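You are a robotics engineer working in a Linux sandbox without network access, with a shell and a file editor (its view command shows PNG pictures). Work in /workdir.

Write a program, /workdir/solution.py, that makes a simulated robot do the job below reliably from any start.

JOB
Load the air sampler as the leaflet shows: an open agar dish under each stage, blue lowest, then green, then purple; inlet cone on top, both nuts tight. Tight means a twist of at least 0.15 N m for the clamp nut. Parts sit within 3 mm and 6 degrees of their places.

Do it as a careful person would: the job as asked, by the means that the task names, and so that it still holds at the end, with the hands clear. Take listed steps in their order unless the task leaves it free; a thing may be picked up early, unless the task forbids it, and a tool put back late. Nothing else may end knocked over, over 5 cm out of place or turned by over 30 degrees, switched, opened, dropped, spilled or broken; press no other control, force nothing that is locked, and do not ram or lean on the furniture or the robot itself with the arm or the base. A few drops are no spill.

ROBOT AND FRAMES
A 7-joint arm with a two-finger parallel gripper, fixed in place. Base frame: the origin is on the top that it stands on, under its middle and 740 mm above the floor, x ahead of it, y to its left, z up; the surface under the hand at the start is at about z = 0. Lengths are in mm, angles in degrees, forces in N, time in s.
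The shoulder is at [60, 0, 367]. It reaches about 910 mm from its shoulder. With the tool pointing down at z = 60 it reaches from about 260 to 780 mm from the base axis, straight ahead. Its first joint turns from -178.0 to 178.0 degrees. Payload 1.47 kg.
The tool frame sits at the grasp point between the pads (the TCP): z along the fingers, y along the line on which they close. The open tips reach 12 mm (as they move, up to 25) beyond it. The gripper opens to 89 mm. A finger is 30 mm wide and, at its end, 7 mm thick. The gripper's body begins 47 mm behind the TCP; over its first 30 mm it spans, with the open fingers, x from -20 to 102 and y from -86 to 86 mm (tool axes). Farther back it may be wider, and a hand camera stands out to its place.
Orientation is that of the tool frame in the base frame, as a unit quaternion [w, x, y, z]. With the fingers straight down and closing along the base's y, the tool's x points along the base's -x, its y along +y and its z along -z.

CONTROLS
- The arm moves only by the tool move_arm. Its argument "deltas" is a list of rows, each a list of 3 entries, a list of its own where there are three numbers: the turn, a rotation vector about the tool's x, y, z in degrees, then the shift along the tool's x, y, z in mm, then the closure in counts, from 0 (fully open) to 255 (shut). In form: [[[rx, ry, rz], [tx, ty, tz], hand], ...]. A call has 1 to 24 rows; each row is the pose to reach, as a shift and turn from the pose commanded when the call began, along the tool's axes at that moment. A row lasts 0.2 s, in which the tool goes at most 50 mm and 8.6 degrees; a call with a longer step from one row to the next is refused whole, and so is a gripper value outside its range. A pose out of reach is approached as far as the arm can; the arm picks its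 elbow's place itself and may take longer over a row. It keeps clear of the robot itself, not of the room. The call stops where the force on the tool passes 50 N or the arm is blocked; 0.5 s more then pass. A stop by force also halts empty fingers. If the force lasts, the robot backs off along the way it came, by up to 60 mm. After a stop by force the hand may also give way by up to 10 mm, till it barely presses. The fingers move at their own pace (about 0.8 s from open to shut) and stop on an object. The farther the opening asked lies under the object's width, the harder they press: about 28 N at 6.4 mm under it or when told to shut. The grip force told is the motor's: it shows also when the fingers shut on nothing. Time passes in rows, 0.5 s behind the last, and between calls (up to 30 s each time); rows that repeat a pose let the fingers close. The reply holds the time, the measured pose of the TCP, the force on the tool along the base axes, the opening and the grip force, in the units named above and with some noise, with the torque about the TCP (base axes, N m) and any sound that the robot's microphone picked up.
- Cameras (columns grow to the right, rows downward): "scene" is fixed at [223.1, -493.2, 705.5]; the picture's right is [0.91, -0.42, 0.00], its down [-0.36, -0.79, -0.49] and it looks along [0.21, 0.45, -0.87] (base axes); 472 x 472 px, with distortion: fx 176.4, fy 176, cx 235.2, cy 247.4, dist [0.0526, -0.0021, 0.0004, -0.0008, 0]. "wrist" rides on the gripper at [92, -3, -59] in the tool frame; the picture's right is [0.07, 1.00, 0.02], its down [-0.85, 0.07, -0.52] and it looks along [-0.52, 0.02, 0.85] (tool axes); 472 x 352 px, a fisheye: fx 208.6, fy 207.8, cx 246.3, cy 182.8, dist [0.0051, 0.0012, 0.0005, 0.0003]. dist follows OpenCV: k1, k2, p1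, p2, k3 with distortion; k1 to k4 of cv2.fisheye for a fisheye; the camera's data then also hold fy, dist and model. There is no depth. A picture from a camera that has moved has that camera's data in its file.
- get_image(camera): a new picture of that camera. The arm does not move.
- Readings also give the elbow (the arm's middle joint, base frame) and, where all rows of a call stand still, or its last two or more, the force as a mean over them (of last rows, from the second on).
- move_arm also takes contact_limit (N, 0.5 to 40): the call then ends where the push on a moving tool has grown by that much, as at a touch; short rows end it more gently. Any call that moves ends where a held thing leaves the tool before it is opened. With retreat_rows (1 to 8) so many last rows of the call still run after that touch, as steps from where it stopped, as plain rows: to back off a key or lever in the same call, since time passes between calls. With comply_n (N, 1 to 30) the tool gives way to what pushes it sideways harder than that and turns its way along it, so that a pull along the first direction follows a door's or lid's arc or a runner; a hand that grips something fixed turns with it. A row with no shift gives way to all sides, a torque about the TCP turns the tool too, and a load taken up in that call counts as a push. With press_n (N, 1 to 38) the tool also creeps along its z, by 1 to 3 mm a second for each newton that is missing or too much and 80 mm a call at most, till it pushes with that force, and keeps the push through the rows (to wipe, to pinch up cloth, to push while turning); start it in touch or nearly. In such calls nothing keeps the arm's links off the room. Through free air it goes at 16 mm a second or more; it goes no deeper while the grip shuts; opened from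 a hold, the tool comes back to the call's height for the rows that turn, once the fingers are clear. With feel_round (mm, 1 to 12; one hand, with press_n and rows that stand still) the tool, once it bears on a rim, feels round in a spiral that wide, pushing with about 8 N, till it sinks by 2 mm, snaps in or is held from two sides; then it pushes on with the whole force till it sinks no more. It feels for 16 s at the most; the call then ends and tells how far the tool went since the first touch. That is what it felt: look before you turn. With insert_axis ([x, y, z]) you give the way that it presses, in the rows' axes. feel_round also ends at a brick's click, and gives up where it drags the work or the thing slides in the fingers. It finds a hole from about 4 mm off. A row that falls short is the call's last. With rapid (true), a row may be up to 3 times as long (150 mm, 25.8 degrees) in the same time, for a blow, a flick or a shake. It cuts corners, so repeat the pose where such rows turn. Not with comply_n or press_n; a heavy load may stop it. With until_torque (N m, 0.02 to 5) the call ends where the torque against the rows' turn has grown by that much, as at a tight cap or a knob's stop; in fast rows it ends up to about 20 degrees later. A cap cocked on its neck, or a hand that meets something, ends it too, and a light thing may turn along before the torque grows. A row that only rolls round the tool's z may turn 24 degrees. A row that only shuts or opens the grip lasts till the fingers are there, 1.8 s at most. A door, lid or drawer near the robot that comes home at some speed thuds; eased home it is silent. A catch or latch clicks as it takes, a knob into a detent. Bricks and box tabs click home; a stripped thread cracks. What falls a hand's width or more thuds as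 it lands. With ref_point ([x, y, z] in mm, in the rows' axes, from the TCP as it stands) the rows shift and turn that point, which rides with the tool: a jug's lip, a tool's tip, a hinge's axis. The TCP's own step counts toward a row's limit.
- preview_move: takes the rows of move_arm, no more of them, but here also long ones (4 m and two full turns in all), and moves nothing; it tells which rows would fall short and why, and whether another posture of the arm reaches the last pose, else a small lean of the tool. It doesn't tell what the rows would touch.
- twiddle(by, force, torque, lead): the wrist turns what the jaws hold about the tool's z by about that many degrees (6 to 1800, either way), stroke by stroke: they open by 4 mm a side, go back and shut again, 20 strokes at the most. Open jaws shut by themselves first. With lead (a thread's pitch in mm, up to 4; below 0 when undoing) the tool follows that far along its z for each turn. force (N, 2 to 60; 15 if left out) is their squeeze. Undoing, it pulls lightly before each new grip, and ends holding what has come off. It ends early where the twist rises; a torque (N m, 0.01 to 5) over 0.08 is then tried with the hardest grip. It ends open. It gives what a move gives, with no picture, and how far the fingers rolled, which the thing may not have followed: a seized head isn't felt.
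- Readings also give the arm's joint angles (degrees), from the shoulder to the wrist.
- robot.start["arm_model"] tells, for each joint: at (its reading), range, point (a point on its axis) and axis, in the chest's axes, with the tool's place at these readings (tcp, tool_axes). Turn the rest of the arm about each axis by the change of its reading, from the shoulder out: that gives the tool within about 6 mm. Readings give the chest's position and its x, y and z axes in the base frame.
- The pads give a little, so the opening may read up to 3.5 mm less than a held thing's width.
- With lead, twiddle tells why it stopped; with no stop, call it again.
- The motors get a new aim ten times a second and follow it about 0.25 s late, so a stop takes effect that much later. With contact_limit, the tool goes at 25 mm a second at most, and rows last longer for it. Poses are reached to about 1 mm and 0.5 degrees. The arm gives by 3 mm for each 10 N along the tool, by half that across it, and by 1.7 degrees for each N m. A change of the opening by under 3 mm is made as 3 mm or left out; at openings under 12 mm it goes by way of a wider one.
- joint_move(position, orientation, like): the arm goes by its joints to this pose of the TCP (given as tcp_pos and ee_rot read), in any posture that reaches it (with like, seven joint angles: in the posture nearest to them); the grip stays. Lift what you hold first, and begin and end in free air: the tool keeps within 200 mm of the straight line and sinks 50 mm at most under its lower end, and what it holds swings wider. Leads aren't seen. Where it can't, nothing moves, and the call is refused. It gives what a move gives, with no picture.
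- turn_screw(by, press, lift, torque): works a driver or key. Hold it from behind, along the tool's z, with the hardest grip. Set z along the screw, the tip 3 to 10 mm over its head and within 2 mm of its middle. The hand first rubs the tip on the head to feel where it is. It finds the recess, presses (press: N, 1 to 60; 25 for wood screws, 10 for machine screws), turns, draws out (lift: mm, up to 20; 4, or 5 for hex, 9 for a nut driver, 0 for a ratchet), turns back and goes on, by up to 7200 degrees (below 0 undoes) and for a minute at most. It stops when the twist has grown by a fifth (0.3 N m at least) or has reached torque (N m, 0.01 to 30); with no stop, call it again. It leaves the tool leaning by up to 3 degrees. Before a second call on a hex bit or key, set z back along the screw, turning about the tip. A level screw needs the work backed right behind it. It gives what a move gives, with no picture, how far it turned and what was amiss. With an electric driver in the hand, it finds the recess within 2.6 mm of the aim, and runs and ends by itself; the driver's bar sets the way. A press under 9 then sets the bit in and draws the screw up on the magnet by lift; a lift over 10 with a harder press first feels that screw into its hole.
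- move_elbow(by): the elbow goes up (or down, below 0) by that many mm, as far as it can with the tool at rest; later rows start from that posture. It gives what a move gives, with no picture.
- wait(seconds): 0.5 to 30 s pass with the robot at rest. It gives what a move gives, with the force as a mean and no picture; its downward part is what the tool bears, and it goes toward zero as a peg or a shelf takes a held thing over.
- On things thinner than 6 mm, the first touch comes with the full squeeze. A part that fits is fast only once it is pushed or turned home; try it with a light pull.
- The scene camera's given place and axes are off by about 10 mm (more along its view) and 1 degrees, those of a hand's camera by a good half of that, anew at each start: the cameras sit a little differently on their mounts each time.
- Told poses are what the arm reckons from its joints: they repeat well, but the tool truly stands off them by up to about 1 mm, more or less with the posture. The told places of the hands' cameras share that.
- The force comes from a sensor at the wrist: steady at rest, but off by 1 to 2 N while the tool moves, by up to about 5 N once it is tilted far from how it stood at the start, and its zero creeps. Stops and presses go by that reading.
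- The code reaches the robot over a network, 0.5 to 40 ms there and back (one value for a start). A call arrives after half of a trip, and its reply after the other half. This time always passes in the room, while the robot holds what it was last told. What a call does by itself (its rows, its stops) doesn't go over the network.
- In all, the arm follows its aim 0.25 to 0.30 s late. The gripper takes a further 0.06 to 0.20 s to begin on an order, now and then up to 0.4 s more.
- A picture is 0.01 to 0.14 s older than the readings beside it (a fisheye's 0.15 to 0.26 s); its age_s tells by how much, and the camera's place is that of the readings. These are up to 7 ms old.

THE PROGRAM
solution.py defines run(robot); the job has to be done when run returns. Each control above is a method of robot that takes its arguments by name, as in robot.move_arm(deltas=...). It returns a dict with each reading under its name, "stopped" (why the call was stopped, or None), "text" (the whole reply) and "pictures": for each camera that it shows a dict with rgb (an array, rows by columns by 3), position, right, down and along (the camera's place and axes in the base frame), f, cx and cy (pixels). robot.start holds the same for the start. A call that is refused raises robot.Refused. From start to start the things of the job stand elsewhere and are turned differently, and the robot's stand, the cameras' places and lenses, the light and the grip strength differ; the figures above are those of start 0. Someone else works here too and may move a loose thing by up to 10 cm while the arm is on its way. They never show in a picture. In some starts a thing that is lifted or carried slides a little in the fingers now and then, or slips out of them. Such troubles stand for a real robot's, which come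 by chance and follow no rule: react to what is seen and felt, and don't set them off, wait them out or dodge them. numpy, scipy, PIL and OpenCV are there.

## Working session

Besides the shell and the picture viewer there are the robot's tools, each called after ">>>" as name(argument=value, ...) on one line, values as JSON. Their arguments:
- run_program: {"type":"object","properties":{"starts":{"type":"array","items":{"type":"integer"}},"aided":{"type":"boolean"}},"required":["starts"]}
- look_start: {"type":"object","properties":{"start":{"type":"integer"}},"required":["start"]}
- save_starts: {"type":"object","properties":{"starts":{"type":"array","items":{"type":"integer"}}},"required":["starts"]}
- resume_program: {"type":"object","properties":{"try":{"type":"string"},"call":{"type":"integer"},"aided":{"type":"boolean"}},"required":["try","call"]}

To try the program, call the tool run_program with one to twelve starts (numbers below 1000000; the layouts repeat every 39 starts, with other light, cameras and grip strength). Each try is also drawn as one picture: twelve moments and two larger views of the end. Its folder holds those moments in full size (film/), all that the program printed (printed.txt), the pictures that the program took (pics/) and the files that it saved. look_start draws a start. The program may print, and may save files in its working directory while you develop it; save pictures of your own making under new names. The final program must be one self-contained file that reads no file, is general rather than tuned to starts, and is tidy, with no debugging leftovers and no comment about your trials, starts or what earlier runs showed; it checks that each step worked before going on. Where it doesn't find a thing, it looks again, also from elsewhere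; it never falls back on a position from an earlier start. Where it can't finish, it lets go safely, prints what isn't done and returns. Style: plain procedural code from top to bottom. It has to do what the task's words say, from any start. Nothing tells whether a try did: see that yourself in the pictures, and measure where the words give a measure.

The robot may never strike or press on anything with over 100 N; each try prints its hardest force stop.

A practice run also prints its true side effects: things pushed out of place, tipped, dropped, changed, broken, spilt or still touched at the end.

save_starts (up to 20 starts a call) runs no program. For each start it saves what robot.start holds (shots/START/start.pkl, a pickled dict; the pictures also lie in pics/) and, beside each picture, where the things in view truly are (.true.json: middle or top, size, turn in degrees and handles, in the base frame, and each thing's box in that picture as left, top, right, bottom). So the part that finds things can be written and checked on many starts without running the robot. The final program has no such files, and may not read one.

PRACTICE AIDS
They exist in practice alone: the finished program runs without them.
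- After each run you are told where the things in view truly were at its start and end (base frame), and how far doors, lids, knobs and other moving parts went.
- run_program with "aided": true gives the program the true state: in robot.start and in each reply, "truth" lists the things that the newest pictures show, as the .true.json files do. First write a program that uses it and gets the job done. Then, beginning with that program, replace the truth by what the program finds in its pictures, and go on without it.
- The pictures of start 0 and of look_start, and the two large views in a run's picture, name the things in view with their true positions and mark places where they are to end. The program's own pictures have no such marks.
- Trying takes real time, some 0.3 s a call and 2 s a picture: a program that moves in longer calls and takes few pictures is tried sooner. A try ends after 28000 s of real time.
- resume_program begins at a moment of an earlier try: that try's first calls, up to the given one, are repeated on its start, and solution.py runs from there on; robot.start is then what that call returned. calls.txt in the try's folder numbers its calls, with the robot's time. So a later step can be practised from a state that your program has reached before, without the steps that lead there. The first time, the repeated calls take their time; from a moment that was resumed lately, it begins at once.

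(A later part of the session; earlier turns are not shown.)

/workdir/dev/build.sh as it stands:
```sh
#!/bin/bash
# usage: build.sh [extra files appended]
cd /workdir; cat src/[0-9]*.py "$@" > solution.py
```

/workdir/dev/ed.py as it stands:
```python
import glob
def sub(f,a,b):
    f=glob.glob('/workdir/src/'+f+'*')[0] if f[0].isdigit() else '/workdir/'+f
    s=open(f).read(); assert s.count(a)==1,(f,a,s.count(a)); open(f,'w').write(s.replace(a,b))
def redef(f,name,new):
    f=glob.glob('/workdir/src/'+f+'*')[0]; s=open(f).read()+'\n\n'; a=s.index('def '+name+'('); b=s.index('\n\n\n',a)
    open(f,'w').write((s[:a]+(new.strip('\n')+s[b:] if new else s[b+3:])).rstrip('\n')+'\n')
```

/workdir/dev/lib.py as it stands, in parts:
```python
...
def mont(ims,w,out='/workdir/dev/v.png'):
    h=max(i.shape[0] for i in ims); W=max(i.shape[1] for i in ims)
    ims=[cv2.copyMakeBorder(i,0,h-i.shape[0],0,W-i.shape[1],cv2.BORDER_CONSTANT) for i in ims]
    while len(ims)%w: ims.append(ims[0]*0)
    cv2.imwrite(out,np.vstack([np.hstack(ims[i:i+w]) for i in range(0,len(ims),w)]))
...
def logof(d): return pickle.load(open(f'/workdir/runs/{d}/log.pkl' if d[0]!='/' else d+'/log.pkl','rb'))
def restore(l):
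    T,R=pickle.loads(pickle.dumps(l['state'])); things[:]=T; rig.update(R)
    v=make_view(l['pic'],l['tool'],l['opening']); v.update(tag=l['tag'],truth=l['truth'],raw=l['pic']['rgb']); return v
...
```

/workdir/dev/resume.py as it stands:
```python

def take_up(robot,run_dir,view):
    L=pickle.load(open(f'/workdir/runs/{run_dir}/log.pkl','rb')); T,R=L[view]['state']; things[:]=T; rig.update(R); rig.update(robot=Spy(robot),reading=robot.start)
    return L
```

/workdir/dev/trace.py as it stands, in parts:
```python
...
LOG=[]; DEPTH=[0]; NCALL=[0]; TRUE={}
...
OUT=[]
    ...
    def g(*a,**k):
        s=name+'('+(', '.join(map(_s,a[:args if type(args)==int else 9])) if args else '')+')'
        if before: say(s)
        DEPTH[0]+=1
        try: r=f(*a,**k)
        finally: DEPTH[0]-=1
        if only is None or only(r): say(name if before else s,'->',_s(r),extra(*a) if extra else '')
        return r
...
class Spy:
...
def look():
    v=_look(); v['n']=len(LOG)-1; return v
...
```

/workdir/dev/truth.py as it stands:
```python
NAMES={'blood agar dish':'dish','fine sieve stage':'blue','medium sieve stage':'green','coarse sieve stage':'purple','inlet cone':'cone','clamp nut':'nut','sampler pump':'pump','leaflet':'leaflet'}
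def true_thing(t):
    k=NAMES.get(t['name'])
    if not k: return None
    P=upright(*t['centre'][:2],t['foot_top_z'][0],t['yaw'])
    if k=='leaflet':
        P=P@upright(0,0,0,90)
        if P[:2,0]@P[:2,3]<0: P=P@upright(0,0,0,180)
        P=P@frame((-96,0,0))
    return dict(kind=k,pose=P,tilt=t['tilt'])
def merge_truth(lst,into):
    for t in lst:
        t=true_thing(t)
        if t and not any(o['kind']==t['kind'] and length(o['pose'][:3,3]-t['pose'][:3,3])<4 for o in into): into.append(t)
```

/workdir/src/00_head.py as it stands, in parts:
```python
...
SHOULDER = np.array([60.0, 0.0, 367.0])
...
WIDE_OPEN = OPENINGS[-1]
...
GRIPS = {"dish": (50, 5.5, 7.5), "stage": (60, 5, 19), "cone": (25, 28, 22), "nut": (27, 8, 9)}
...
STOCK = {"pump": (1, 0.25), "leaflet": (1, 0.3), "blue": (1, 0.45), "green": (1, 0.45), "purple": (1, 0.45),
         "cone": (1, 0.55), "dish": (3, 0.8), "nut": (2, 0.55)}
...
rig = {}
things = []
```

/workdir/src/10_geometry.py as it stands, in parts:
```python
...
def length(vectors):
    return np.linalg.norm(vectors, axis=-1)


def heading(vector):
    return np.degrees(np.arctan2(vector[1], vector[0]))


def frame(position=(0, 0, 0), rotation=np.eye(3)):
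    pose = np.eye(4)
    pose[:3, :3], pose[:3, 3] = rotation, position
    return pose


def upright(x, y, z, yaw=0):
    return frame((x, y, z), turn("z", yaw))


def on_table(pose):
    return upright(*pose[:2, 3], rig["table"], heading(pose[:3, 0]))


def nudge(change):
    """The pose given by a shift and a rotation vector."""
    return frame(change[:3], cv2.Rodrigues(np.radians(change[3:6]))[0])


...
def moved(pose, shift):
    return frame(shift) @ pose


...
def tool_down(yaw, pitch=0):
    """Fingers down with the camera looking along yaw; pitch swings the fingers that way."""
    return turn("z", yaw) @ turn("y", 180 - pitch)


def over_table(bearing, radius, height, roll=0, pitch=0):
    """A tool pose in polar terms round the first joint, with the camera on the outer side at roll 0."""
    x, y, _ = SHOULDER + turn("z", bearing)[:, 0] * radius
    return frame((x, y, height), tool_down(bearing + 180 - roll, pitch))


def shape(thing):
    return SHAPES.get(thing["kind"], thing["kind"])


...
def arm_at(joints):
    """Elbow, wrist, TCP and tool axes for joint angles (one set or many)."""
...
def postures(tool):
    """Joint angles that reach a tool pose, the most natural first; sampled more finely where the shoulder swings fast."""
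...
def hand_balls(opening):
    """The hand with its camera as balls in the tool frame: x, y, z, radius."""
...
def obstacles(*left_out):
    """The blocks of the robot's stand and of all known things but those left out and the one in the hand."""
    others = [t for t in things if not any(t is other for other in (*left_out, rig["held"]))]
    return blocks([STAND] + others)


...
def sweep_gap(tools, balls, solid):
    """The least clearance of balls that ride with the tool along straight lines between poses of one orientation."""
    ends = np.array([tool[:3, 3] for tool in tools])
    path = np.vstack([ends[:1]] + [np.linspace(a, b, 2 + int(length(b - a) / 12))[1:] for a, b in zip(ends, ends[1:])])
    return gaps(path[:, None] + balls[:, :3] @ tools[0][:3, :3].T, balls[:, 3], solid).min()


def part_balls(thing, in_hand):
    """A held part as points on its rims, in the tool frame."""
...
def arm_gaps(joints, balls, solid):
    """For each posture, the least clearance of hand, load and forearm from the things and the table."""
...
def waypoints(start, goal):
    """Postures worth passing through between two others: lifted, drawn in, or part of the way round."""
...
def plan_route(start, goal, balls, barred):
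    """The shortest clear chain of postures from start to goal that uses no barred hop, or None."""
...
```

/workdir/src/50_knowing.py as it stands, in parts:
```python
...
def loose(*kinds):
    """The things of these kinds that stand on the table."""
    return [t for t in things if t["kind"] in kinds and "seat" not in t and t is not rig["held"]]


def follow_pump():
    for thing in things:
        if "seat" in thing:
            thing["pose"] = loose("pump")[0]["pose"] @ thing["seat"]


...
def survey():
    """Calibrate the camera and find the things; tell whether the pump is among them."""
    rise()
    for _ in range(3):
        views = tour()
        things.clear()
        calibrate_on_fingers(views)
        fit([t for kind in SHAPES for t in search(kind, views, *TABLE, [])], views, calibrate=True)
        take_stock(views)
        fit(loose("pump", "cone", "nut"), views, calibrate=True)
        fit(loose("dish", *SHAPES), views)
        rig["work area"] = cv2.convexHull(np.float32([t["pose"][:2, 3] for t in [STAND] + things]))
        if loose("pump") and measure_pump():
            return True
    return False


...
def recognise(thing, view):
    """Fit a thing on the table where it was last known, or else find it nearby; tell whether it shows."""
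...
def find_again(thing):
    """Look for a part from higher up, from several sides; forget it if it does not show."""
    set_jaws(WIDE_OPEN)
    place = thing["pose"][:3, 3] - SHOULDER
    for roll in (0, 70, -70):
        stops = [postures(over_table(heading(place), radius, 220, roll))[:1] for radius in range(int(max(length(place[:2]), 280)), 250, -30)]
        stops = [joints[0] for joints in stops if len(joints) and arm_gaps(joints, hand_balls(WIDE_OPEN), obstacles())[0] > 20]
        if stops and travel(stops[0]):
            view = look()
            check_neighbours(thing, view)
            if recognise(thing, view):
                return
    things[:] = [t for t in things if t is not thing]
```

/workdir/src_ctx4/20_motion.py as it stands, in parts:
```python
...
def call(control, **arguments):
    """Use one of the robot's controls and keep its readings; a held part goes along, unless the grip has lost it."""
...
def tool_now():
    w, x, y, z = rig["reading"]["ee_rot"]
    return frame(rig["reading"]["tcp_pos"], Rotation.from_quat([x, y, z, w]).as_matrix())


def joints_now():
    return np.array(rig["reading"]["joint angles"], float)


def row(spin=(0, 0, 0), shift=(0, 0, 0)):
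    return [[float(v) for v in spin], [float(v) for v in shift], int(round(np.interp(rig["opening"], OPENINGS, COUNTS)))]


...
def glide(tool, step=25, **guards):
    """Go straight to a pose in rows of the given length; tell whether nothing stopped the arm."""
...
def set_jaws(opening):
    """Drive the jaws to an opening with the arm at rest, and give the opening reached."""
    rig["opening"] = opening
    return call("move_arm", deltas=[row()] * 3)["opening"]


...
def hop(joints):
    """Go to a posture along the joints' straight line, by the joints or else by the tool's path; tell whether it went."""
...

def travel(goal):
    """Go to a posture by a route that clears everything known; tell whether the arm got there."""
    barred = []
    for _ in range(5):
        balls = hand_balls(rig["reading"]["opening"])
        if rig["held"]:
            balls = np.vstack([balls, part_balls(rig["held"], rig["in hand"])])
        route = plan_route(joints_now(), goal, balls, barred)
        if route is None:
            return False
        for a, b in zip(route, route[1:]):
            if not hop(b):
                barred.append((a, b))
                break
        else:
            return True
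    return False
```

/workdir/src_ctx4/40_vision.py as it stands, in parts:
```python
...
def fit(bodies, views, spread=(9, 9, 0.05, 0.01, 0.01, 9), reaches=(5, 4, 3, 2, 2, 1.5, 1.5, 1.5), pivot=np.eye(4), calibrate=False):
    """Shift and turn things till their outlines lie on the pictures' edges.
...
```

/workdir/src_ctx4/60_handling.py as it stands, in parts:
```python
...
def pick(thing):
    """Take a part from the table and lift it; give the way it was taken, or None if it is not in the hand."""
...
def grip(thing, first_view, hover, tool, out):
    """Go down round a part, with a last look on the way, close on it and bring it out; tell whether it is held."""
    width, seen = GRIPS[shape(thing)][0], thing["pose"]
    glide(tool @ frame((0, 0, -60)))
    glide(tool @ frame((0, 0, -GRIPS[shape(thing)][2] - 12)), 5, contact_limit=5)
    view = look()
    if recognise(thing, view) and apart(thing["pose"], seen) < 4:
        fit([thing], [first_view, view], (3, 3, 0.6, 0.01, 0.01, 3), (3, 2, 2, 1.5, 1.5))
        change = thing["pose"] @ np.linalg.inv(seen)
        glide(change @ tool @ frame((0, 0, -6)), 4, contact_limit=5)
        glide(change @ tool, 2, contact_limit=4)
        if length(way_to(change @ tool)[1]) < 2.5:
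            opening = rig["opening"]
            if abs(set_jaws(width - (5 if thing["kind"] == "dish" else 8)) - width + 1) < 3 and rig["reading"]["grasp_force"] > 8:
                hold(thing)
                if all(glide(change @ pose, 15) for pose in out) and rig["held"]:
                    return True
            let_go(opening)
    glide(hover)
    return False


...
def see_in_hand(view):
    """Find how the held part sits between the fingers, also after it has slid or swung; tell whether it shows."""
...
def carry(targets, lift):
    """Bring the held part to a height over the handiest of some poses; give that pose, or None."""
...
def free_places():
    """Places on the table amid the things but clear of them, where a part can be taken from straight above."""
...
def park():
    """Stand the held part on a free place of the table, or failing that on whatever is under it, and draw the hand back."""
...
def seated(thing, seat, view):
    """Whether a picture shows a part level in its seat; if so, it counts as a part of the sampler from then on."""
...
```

View /workdir/dev/v.png

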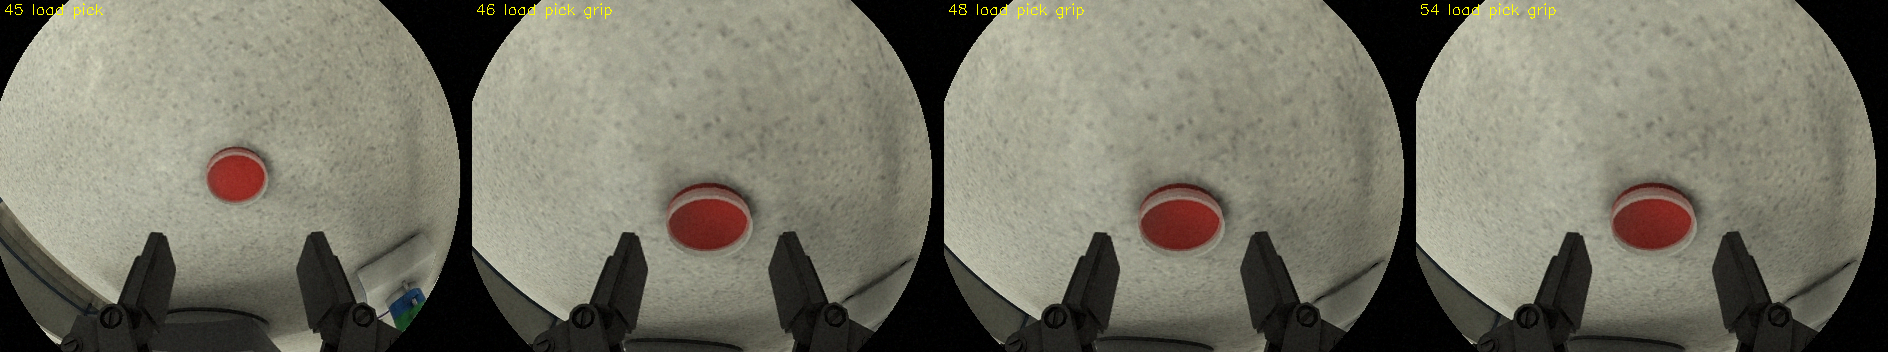

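```bash
cd /workdir && sed -n 283,287p runs/018_start34/calls.txt; cat > dev/e4.py <<'E'

def run(robot):
    L=take_up(robot,'018_start34',46)
    def rep(s): r=rig['reading']; print(s,f"t{r['time']}",r['tcp_pos'],'op',r['opening'],'g',r['grasp_force'],'F',r['wrist_force'],str(r['stopped'] or '')[:70])
    rep('start'); set_jaws(45); rep('closed'); call('wait',seconds=.5); rep('wait'); look(); print([(x['name'][:6],x['centre'],x['tilt']) for x in LOG[-1]['truth']])
    for o in (66,45,66,42,66,46,66,44): set_jaws(o); rep(f'to {o}')
E
dev/build.sh dev/truth.py dev/trace.py dev/resume.py dev/e4.py; cd dev; cat > p3.py <<'E'
from lib import *
L=logof('018_start34'); v=restore(L[76]); q=L[76]['q']; print(q, arm_at(q)[:3], L[76]['tool'][:3,3])
goal=np.array([44.4,30.7,1.,115.6,-0.9,33.7,-4.]); balls=hand_balls(43); solid=obstacles()
nodes=np.array([q,goal]+waypoints(q,goal)); room=arm_gaps(nodes,balls,solid)
for n,r in zip(nodes[:12],room):
    way=np.linspace(q,n,30); print(n.round(),arm_at(n)[2].round(),round(r),arm_gaps(way,balls,solid).min().round(), arm_gaps(way,balls,solid).argmin())
E
python3 p3.py
```

```text
283 418.3 s move_arm
284 419.7 s move_arm
285 421.6 s move_arm
286 423.1 s move_arm
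287 424.2 s wait
[  94.5   51.2 -100.9  137.  -124.1  -68.9  122.8] (array([ 93.97, 225.49, 558.33]), array([392.9 ,  60.01, 477.27]), array([337.35, 111.14, 230.32])) [337.3 111.2 230.5]
[  94.   51. -101.  137. -124.  -69.  123.] [337. 111. 230.] 29 29.0 0
[ 44.  31.   1. 116.  -1.  34.  -4.] [429. 374. 103.] 68 -16.0 15
[ 21. -33.   1. 153.   1.  59.   4.] [337. 111. 290.] 87 17.0 1
[ 21. -36.   1. 142.   1.  74.   4.] [337. 111. 370.] 145 18.0 1
[ 44.  23.   2. 115.  -1.  42.  -4.] [429. 374. 163.] 127 -17.0 16
[ 43.  16.   3. 112.  -1.  53.  -4.] [429. 374. 243.] 144 -10.0 14
[ 22.  -9.   0. 164.   0.  25.   5.] [337. 111. 140.] -13 -13.0 29
[ 21. -30.   1. 156.   1.  54.   4.] [337. 111. 260.] 57 17.0 1
[ 21. -35.   1. 143.   1.  72.   4.] [337. 111. 360.] 141 18.0 1
[ 22. -10.   0. 165.   0.  25.   5.] [329. 108. 140.] -13 -14.0 28
[ 21. -32.   1. 157.   1.  54.   4.] [329. 108. 260.] 57 17.0 1
[ 21. -37.   1. 144.   1.  73.   4.] [329. 108. 360.] 139 18.0 1
```

>>> resume_program(try="018_start34", call=228, aided=true)

```text
start 34: the program ran to its end; ended at 369 s after 12 calls; force stops 0; side effects: sampler dish1 is still touched; picture: runs/019_start34/film.png
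truly, at the start (base frame, mm): blood agar dish middle [305.0, 282.0, 2.0], turned 150.0 degrees; fine sieve stage middle [473.0, 47.0, 8.0], turned -95.0 degrees; blood agar dish middle [163.0, 328.0, 2.0], turned 177.0 degrees; medium sieve stage middle [173.0, -246.0, 8.0], turned -77.0 degrees; blood agar dish middle [418.0, 232.0, 2.0], turned -125.0 degrees; coarse sieve stage middle [358.0, -117.0, 8.0], turned 81.0 degrees; inlet cone middle [391.0, -329.0, 21.0], turned 74.0 degrees; clamp nut middle [430.0, 374.0, 4.0], turned -138.0 degrees; clamp nut middle [219.0, 142.0, 4.0], turned 57.0 degrees; sampler pump middle [348.0, 62.0, 74.0], turned -78.0 degrees
truly, at the end (base frame, mm): fine sieve stage middle [349.0, 63.0, 70.0], turned 103.0 degrees; blood agar dish middle [163.0, 328.0, 2.0], turned 175.0 degrees; medium sieve stage middle [348.0, 63.0, 94.0], turned -77.0 degrees; coarse sieve stage middle [358.0, -117.0, 8.0], turned 81.0 degrees; inlet cone middle [391.0, -329.0, 21.0], turned 74.0 degrees; clamp nut middle [430.0, 374.0, 4.0], turned -138.0 degrees; clamp nut middle [219.0, 142.0, 4.0], turned 57.0 degrees; sampler pump middle [348.0, 62.0, 74.0], turned -78.0 degrees
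start t339.4 [162.5, 327.7, 24.2] op 66.4 g 0.0 F [0.0, -0.1, 0.0] 
closed t345.4 [162.9, 326.8, 24.1] op 48.4 g 5.8 F [-0.1, -0.3, 0.1] 
wait t346.4 [162.9, 326.8, 24.1] op 48.4 g 5.8 F [-0.3, -0.2, 0.2] 
[('blood ', [348.0, 62.0, 84.0], 0), ('fine s', [349.0, 63.0, 70.0], 0), ('blood ', [163.0, 328.0, 2.0], 0), ('medium', [348.0, 63.0, 94.0], 0), ('blood ', [348.0, 62.0, 60.0], 0), ('coarse', [358.0, -117.0, 8.0], 0), ('inlet ', [391.0, -329.0, 21.0], 0), ('clamp ', [430.0, 374.0, 4.0], 0), ('clamp ', [219.0, 142.0, 4.0], 0), ('sample', [348.0, 62.0, 74.0], 0)]
to 66 t349.1 [162.9, 326.7, 25.1] op 66.4 g 0.1 F [-0.1, -0.3, -0.1] 
to 45 t355.0 [162.9, 326.7, 25.0] op 48.4 g 5.9 F [-0.2, -0.2, 0.0] 
to 66 t356.6 [162.9, 326.7, 25.0] op 66.4 g 0.1 F [-0.2, -0.2, 0.0] 
to 42 t358.2 [162.9, 326.7, 25.0] op 48.4 g 20.6 F [-0.1, -0.3, 0.1] 
to 66 t359.7 [162.5, 327.8, 25.0] op 66.8 g 0.0 F [-0.2, -0.1, -0.1] 
to 46 t365.7 [162.6, 327.8, 25.0] op 48.4 g 4.7 F [-0.1, -0.4, -0.1] 
to 66 t367.3 [162.6, 327.8, 24.9] op 66.0 g 0.1 F [-0.1, -0.3, 0.0] 
to 44 t369.4 [162.6, 327.8, 24.9] op 48.4 g 19.7 F [-0.2, -0.3, 0.1]
```

```bash
cd /workdir/dev && python3 - <<'E'
import glob,re
for d in sorted(glob.glob('/workdir/runs/01[578]*/trace.txt')):
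    t=open(d).read()
    f=lambda k:[(float(a),float(b)) for a,b in re.findall(r'grip\(%s.*-> True op([\d.]+) .* g([\d.]+)'%k,t)]
    print(d.split('/')[3],f('dish'),f('green')[:1])
E
```

```text
015_start10 [(50.0, 19.1), (48.4, 18.6), (49.1, 16.6)] [(60.1, 27.4)]
015_start11 [(49.6, 17.7), (50.0, 18.1), (49.6, 18.3)] [(60.0, 22.4)]
015_start12 [(48.8, 18.1), (48.3, 16.9), (49.6, 15.8)] [(60.0, 24.4)]
015_start13 [(49.5, 18.3), (49.5, 19.2), (48.4, 16.3)] [(60.1, 21.6)]
015_start14 [(49.9, 16.6), (49.6, 18.4), (48.3, 18.1)] [(60.2, 27.5)]
015_start15 [(49.3, 17.7), (49.6, 16.2), (49.6, 16.3), (49.3, 18.4), (49.6, 18.2)] [(60.0, 27.7)]
015_start16 [(48.7, 19.8), (49.6, 20.5), (49.9, 20.4)] [(60.1, 21.0)]
015_start17 [(49.6, 16.0), (48.8, 17.0), (48.5, 16.0)] [(60.0, 22.4)]
015_start6 [(48.4, 16.9), (48.4, 16.8), (49.1, 16.6)] [(60.1, 27.3)]
015_start7 [(48.4, 18.5), (50.1, 19.0), (49.7, 18.6)] [(60.1, 27.0)]
015_start8 [(48.3, 18.1), (49.3, 18.4), (49.3, 18.5)] [(59.8, 26.9)]
015_start9 [(49.9, 16.2), (49.6, 19.2), (48.3, 16.7)] [(60.2, 27.2)]
017_start10 [(50.0, 18.5), (48.9, 18.1), (50.0, 18.7)] [(60.1, 27.1)]
017_start15 [(49.6, 16.0), (48.3, 18.3), (49.3, 18.7)] [(60.0, 27.5)]
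017_start18 [(49.6, 18.1), (49.2, 18.9), (49.6, 18.3)] [(60.0, 27.9)]
017_start19 [(48.9, 18.3), (49.1, 18.5), (48.9, 18.9)] [(60.1, 27.6)]
017_start20 [] []
017_start21 [(49.2, 18.3), (48.8, 18.4), (49.2, 18.7)] [(60.0, 27.0)]
017_start22 [(48.8, 18.1), (48.8, 18.9), (48.4, 18.8)] [(60.0, 21.8)]
017_start23 [(48.5, 19.9), (49.5, 20.8)] [(60.1, 20.6)]
017_start24 [(49.6, 16.1), (50.0, 18.6), (50.0, 18.1)] [(60.0, 27.4)]
017_start25 [(49.7, 18.8), (50.1, 16.1), (49.7, 18.5)] [(59.1, 22.2)]
017_start6 [(48.4, 18.6), (49.1, 18.8), (49.7, 18.6)] [(60.1, 28.0)]
017_start7 [(48.8, 18.4), (49.7, 18.2), (49.7, 16.9), (48.8, 18.4)] [(60.1, 27.2)]
018_start20 [(48.8, 18.8), (49.6, 18.3), (49.2, 18.6)] [(59.6, 27.5)]
018_start21 [(49.7, 16.5), (49.2, 18.7), (49.2, 18.7)] [(60.0, 27.4)]
018_start25 [(49.1, 18.6), (50.1, 18.4), (49.7, 18.6)] [(58.8, 21.9)]
018_start26 [(48.8, 18.4), (49.6, 17.5), (50.0, 18.7)] [(60.0, 18.1)]
018_start27 [(48.8, 18.8), (48.3, 18.5), (49.7, 18.4)] [(60.0, 27.2)]
018_start28 [(48.4, 19.0), (48.8, 19.0), (50.0, 19.3)] [(60.0, 24.3)]
018_start29 [(48.8, 18.8), (50.0, 16.0), (50.0, 18.3)] [(60.0, 21.9)]
018_start30 [(49.3, 18.2), (49.7, 18.8), (49.3, 18.3)] [(60.1, 22.6)]
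018_start31 [(49.6, 18.0), (49.6, 18.5), (48.6, 17.6)] [(60.2, 23.3)]
018_start32 [(49.0, 20.0), (50.0, 20.2), (49.0, 20.0)] [(60.1, 20.4)]
018_start33 [(49.6, 15.9), (49.6, 18.4), (49.6, 18.5)] [(60.0, 27.5)]
018_start34 [(49.6, 20.0), (49.2, 19.6), (48.4, 19.8)] [(60.0, 20.4)]
```

```bash
cd /workdir/dev && python3 - <<'E'
from ed import *
sub('60','(5 if thing["kind"] == "dish" else 8)','(6 if thing["kind"] == "dish" else 8)')
redef('20','travel','''
def travel(goal):
    """Go to a posture by a route that clears everything known, from higher up if need be; tell whether the arm got there."""
    barred = []
    for _ in range(5):
        balls = hand_balls(rig["reading"]["opening"])
        if rig["held"]:
            balls = np.vstack([balls, part_balls(rig["held"], rig["in hand"])])
        route = plan_route(joints_now(), goal, balls, barred)
        if route is None:
            climb = [moved(tool_now(), (0, 0, up)) for up in (5, 70)]
            if climb[1][2, 3] > 350 or sweep_gap(climb, balls, obstacles()) < 10 or not glide(climb[1]):
                return False
            continue
        for a, b in zip(route, route[1:]):
            if not hop(b):
                barred.append((a, b))
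                break
        else:
            return True
    return False
''')
redef('50','measure_pump','''
def pump_views(yaws):
    """Pictures of the pump from those sides that the arm can reach."""
    set_jaws(WIDE_OPEN)
    height = 215 + 25 * any("seat" in t for t in things)
    stops = [postures(loose("pump")[0]["pose"] @ frame((0, 0, height), tool_down(yaw)))[:1] for yaw in yaws]
    stops = [joints[0] for joints in stops if len(joints) and arm_gaps(joints, hand_balls(WIDE_OPEN), obstacles())[0] > 20]
    return [look() for joints in sorted(stops, key=lambda joints: joints[6]) if travel(joints)]


def measure_pump():
    """Look at the pump from all sides, which also sets the camera's mount and the table's height right."""
    pump, views = loose("pump")[0], pump_views(range(0, 360, 90))
    if not views or not recognise(pump, views[-1]):
        return False
    for _ in range(2):
        fit([pump], views, calibrate=True)
    for thing in loose(*STOCK):
        thing["pose"][2, 3] = rig["table"]
    follow_pump()
    return True
''')
sub('70','''    view = look()
    if all(seated(t, t["seat"], view) for t in things if t["kind"] in ("cone", "nut")):
''','''    views = [look()] + pump_views((90, 270))
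    tops = [(t, t["seat"]) for t in things if t["kind"] in ("cone", "nut")]
    if all(any(seated(thing, seat, view) for view in views) for thing, seat in tops):
''')
E
grep -n "TRUE TILT\|left the tool" ../runs/01[4-8]*/trace.txt | cut -c1-220 | sed 's/the commanded pose is now the measured one//' | awk '!s[$1 $4 $5]++' | grep -v "TRUE TILT" | head -30
```

```text
../runs/014_start4/trace.txt:100: 200  280.0       ! move_arm stopped in row 5: the held thing left the tool;  [239.9, 503.5, 102.6] op 44.8 g 0.0
../runs/015_start10/trace.txt:59: 136  194.2       ! move_arm stopped in row 5: the held thing left the tool;  [471.4, 503.5, 99.1] op 44.8 g 0.0
../runs/015_start10/trace.txt:307: 479  658.7       ! move_arm stopped in row 6: the held thing left the tool;  [588.0, 11.5, 117.7] op 17.2 g 0.1
../runs/015_start12/trace.txt:10:  66  100.3       ! move_arm stopped in row 5: the held thing left the tool;  [373.3, 220.8, 99.4] op 44.5 g 0.1
../runs/015_start12/trace.txt:136: 256  358.0       ! move_arm stopped in row 6: the held thing left the tool;  [312.7, -318.3, 97.4] op 52.5 g 0.1
../runs/015_start6/trace.txt:247: 382  516.5       ! move_arm stopped in row 5: the held thing left the tool;  [526.9, -56.2, 89.4] op 52.4 g 0.0
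../runs/017_start18/trace.txt:73: 161  239.7       ! move_arm stopped in row 6: the held thing left the tool;  [286.4, -145.6, 95.1] op 51.6 g 0.0
../runs/017_start23/trace.txt:82: 167  245.4         ! joint_move stopped: the held thing left the tool;  [396.9, -207.8, 260.8] op 52.1 g 0.0
../runs/017_start6/trace.txt:11:  67  103.4       ! move_arm stopped in row 5: the held thing left the tool;  [281.9, 169.9, 77.9] op 43.9 g 0.1
../runs/018_start32/trace.txt:100: 197  290.0       ! move_arm stopped in row 6: the held thing left the tool;  [541.7, 239.5, 103.2] op 45.4 g 0.1
```

```bash
cd /workdir && cat > dev/e5.py <<'E'

def run(robot):
    robot=Spy(robot); things.clear()
    rig.update(robot=robot, reading=robot.start, opening=WIDE_OPEN, held=None, table=-5.0, mount=np.eye(4), tours=0)
    rng=np.random.default_rng(int(abs(robot.start['tcp_pos'][1])*10))
    try:
        survey()
        for rnd in range(2):
          for thing in loose('dish','blue','green','purple','cone','nut'):
            if thing.get('skip') or not any(t is thing for t in things): continue
            way=pick(thing) or (any(t is thing for t in things) and pick(thing))
            if not way: continue
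            see_in_hand(look())
            if not rig['held']: continue
            T=None
            for place in free_places():
                T=carry([upright(*place,yaw) for yaw in range(0,360,20)],200)
                if T is not None or not rig['held']: break
            if T is None:
                if rig['held']: park()
                continue
            a=rng.uniform(0,6.28); d=np.array([np.cos(a),np.sin(a),0]); tilt=rng.normal(0,12,3)*(1,1,0)*rnd
            glide(tool_now()@nudge(np.r_[-d*150,tilt])) if sweep_gap([tool_now(),tool_now()@frame(-d*150)],hand_balls(60),obstacles())>50 else None
            rows=[row(shift=d*40)]; rig['held']=None; rig['opening']=GRIPS[shape(thing)][0]+16
            call('move_arm',deltas=rows+[row(shift=d*40*k) for k in (2,3,4)])
            thing['pose']=on_table(tool_now()); p0=thing['pose'][:2,3].copy()
            set_jaws(WIDE_OPEN); look()
            c=[t for t in LOG[-1]['truth'] if NAMES.get(t['name'])==thing['kind'] and not any(o is not thing and o['kind']==thing['kind'] and length(o['pose'][:2,3]-t['centre'][:2])<15 for o in things)]
            if not c: print(rnd,thing['kind'],'not in view'); thing['skip']=1; continue
            t=c[0]; print(rnd,thing['kind'],t['centre'],'tilt',t['tilt'],'off',round(length(p0-t['centre'][:2])))
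            thing['pose']=on_table(true_thing(t)['pose']); thing['skip']=t['tilt']>5
            if thing['skip']:
                pl=thing['pose'][:3,3]-SHOULDER
                for h,roll in ((220,0),(130,0),(130,100),(130,-100)):
                    q=postures(over_table(heading(pl),length(pl[:2]),h,roll))[:1]
                    if len(q) and arm_gaps(q,hand_balls(WIDE_OPEN),obstacles())[0]>20 and travel(q[0]): look(); print('   view',len(LOG)-1)
    finally:
        pickle.dump(LOG,open('log.pkl','wb')); open('trace.txt','w').write('\n'.join(OUT)+'\n')
E
dev/build.sh dev/truth.py dev/trace.py dev/e5.py
```

```text
(no output)
```

>>> run_program(starts=[29,33], aided=true)

```text
start 29: the program ran to its end; ended at 331 s after 254 calls; force stops 0; side effects: sampler medium was dropped, not set down; sampler inlet was dropped, not set down; sampler coarse was dropped, not set down; sampler fine was dropped, not set down; picture: runs/020_start29/film.png
truly, at the start (base frame, mm): blood agar dish middle [353.0, 486.0, 2.0], turned 93.0 degrees; fine sieve stage middle [226.0, -357.0, 7.0], turned 43.0 degrees; blood agar dish middle [231.0, 377.0, 2.0], turned 128.0 degrees; medium sieve stage middle [311.0, -99.0, 7.0], turned 87.0 degrees; blood agar dish middle [347.0, 251.0, 2.0], turned 28.0 degrees; coarse sieve stage middle [439.0, -82.0, 7.0], turned -128.0 degrees; inlet cone middle [547.0, -225.0, 20.0], turned -94.0 degrees; clamp nut middle [270.0, 265.0, 4.0], turned 178.0 degrees; clamp nut middle [475.0, 292.0, 4.0], turned 132.0 degrees; sampler pump middle [380.0, 65.0, 74.0], turned -63.0 degrees; leaflet middle [635.0, 122.0, 128.0], turned -88.0 degrees
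truly, at the end (base frame, mm): 
0 blue not in view
0 green not in view
0 purple not in view
0 cone not in view
0 dish not in view
0 dish not in view
0 dish not in view
0 nut not in view
0 nut not in view

start 33: the program ran to its end; ended at 568 s after 456 calls; force stops 0; side effects: sampler medium was dropped, not set down; sampler inlet was dropped, not set down; sampler coarse was dropped, not set down; sampler fine was dropped, not set down; picture: runs/020_start33/film.png
truly, at the start (base frame, mm): blood agar dish middle [204.0, 232.0, 6.0], turned 22.0 degrees; fine sieve stage middle [78.0, -252.0, 11.0], turned 139.0 degrees; blood agar dish middle [452.0, 105.0, 6.0], turned -95.0 degrees; medium sieve stage middle [410.0, -102.0, 11.0], turned -152.0 degrees; blood agar dish middle [359.0, 329.0, 6.0], turned 88.0 degrees; coarse sieve stage middle [277.0, -42.0, 11.0], turned -112.0 degrees; inlet cone middle [413.0, -297.0, 24.0], turned 123.0 degrees; clamp nut middle [292.0, 309.0, 8.0], turned -58.0 degrees; clamp nut middle [276.0, 574.0, 8.0], turned 144.0 degrees; sampler pump middle [337.0, 126.0, 77.0], turned -103.0 degrees
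truly, at the end (base frame, mm): 
0 blue [220.0, -161.0, 11.0] tilt 0 off 88
0 green [400.0, -146.0, 11.0] tilt 180 off 57
   view 23
   view 24
   view 25
   view 26
0 purple [200.0, 453.0, 11.0] tilt 0 off 78
0 cone [473.0, 65.0, 31.0] tilt 14 off 84
   view 35
   view 36
   view 37
   view 38
0 dish [345.0, 373.0, 6.0] tilt 0 off 61
0 dish [442.0, 339.0, 6.0] tilt 0 off 78
0 dish [227.0, 336.0, 6.0] tilt 0 off 81
0 nut [528.0, 44.0, 10.0] tilt 45 off 271
   view 56
0 nut [357.0, 522.0, 8.0] tilt 0 off 83
1 blue [237.0, -213.0, 11.0] tilt 0 off 59
1 purple not in view
1 dish not in view
1 dish not in view
1 dish not in view
1 nut not in view
```

```bash
cd /workdir/dev && python3 - <<'E'
from lib import *
for r in ('020_start29','020_start33'):
    L=logof(r)
    print([(i,len(l['truth'] or [])) for i,l in enumerate(L) if l['tag']==''])
    print([(i,t['name'],t['centre'],t['tilt']) for i,l in enumerate(L) for t in l['truth'] or [] if t['tilt']>5 and t['name']!='leaflet'][-14:])
L=logof('020_start29'); ids=[i for i,l in enumerate(L) if l['tag']=='']
ims=[np.ascontiguousarray(L[i]['pic']['rgb'][...,::-1]) for i in ids[:4]]
L=logof('020_start33')
ims+=[np.ascontiguousarray(L[i]['pic']['rgb'][...,::-1]) for i in (24,36,37,56)]
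mont(ims,4)
E
```

```text
[(17, 9), (18, 0), (21, 0), (22, 0), (25, 0), (26, 0), (29, 0), (30, 0), (33, 0), (34, 0), (37, 0), (38, 0), (41, 0), (42, 0), (45, 0), (46, 0), (50, 0), (51, 0)]
[]
[(17, 9), (18, 10), (21, 11), (22, 11), (23, 11), (24, 11), (25, 11), (26, 11), (29, 11), (30, 10), (33, 10), (34, 11), (35, 11), (36, 11), (37, 11), (38, 11), (41, 11), (42, 11), (46, 11), (47, 11), (50, 11), (51, 10), (54, 11), (55, 11), (56, 11), (59, 11), (60, 10), (63, 10), (64, 10), (67, 10), (68, 0), (71, 0), (72, 0), (75, 0), (76, 0), (80, 0), (81, 0), (84, 0), (85, 0)]
[(61, 'medium sieve stage', [400.0, -146.0, 11.0], 180), (61, 'clamp nut', [528.0, 44.0, 10.0], 45), (62, 'medium sieve stage', [400.0, -146.0, 11.0], 180), (62, 'clamp nut', [528.0, 44.0, 10.0], 45), (63, 'medium sieve stage', [400.0, -146.0, 11.0], 180), (63, 'clamp nut', [528.0, 44.0, 10.0], 45), (64, 'medium sieve stage', [400.0, -146.0, 11.0], 180), (64, 'clamp nut', [528.0, 44.0, 10.0], 45), (65, 'medium sieve stage', [400.0, -146.0, 11.0], 180), (65, 'clamp nut', [528.0, 44.0, 10.0], 45), (66, 'medium sieve stage', [400.0, -146.0, 11.0], 180), (66, 'clamp nut', [528.0, 44.0, 10.0], 45), (67, 'medium sieve stage', [400.0, -146.0, 11.0], 180), (67, 'clamp nut', [528.0, 44.0, 10.0], 45)]
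```

View /workdir/dev/v.png

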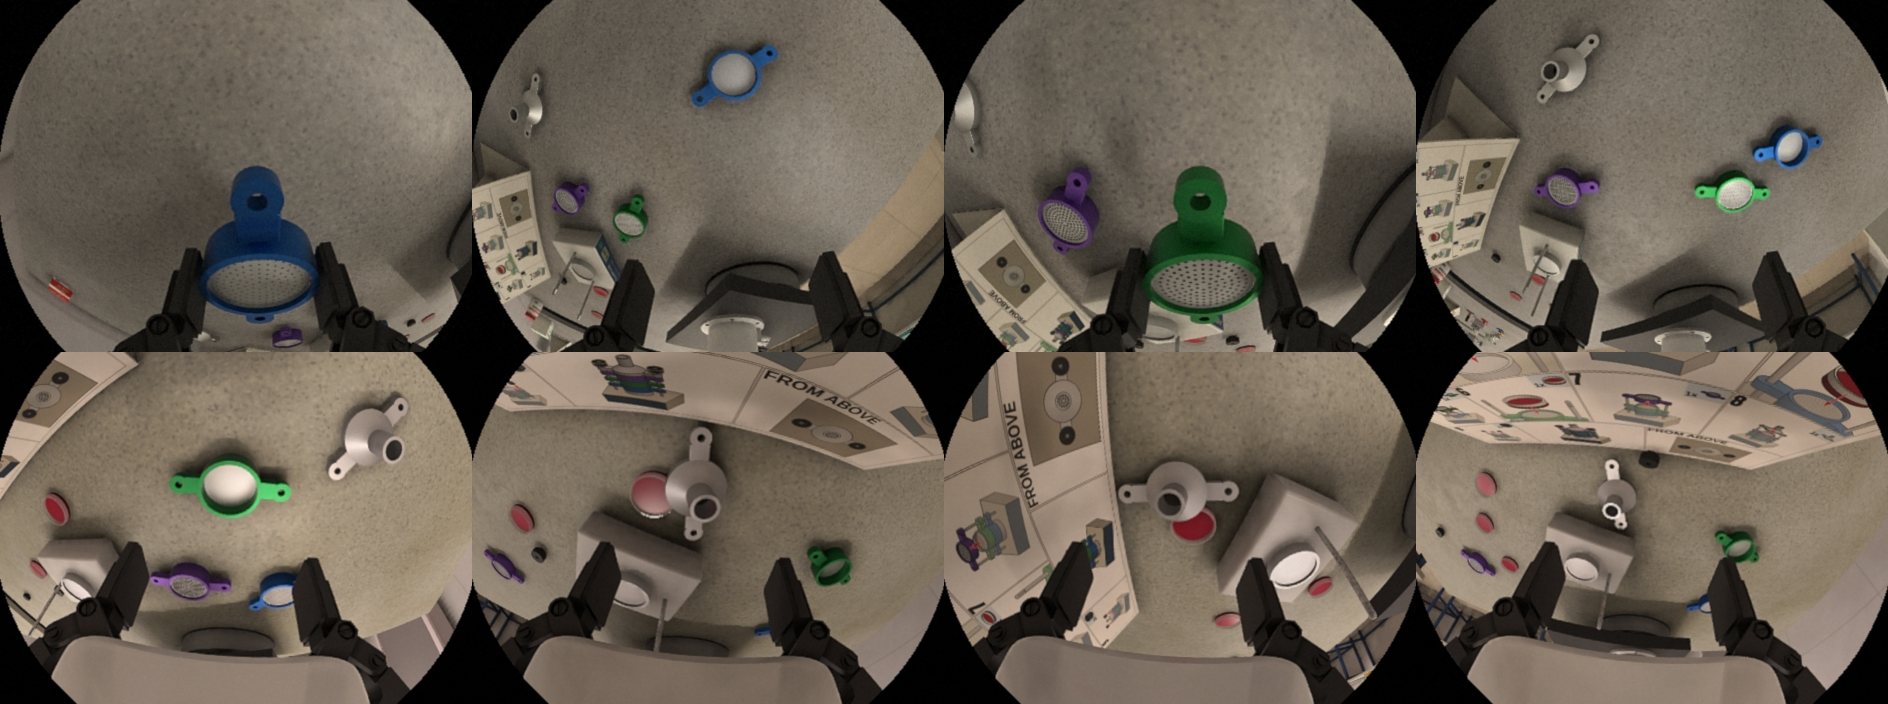

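```bash
cd /workdir/dev && python3 - <<'E'
from lib import *
ims=[]
for r,ids in (('020_start29',(26,30,34,38,42,46,51)),('020_start33',(68,72,76,81,85))):
    L=logof(r)
    for i in ids:
        im=np.ascontiguousarray(L[i]['pic']['rgb'][:260,:,::-1]); cv2.putText(im,f'{r[-2:]}:{i}',(3,14),0,.5,(0,255,255)); ims.append(im)
mont(ims,4)
E
```

```text
(no output)
```

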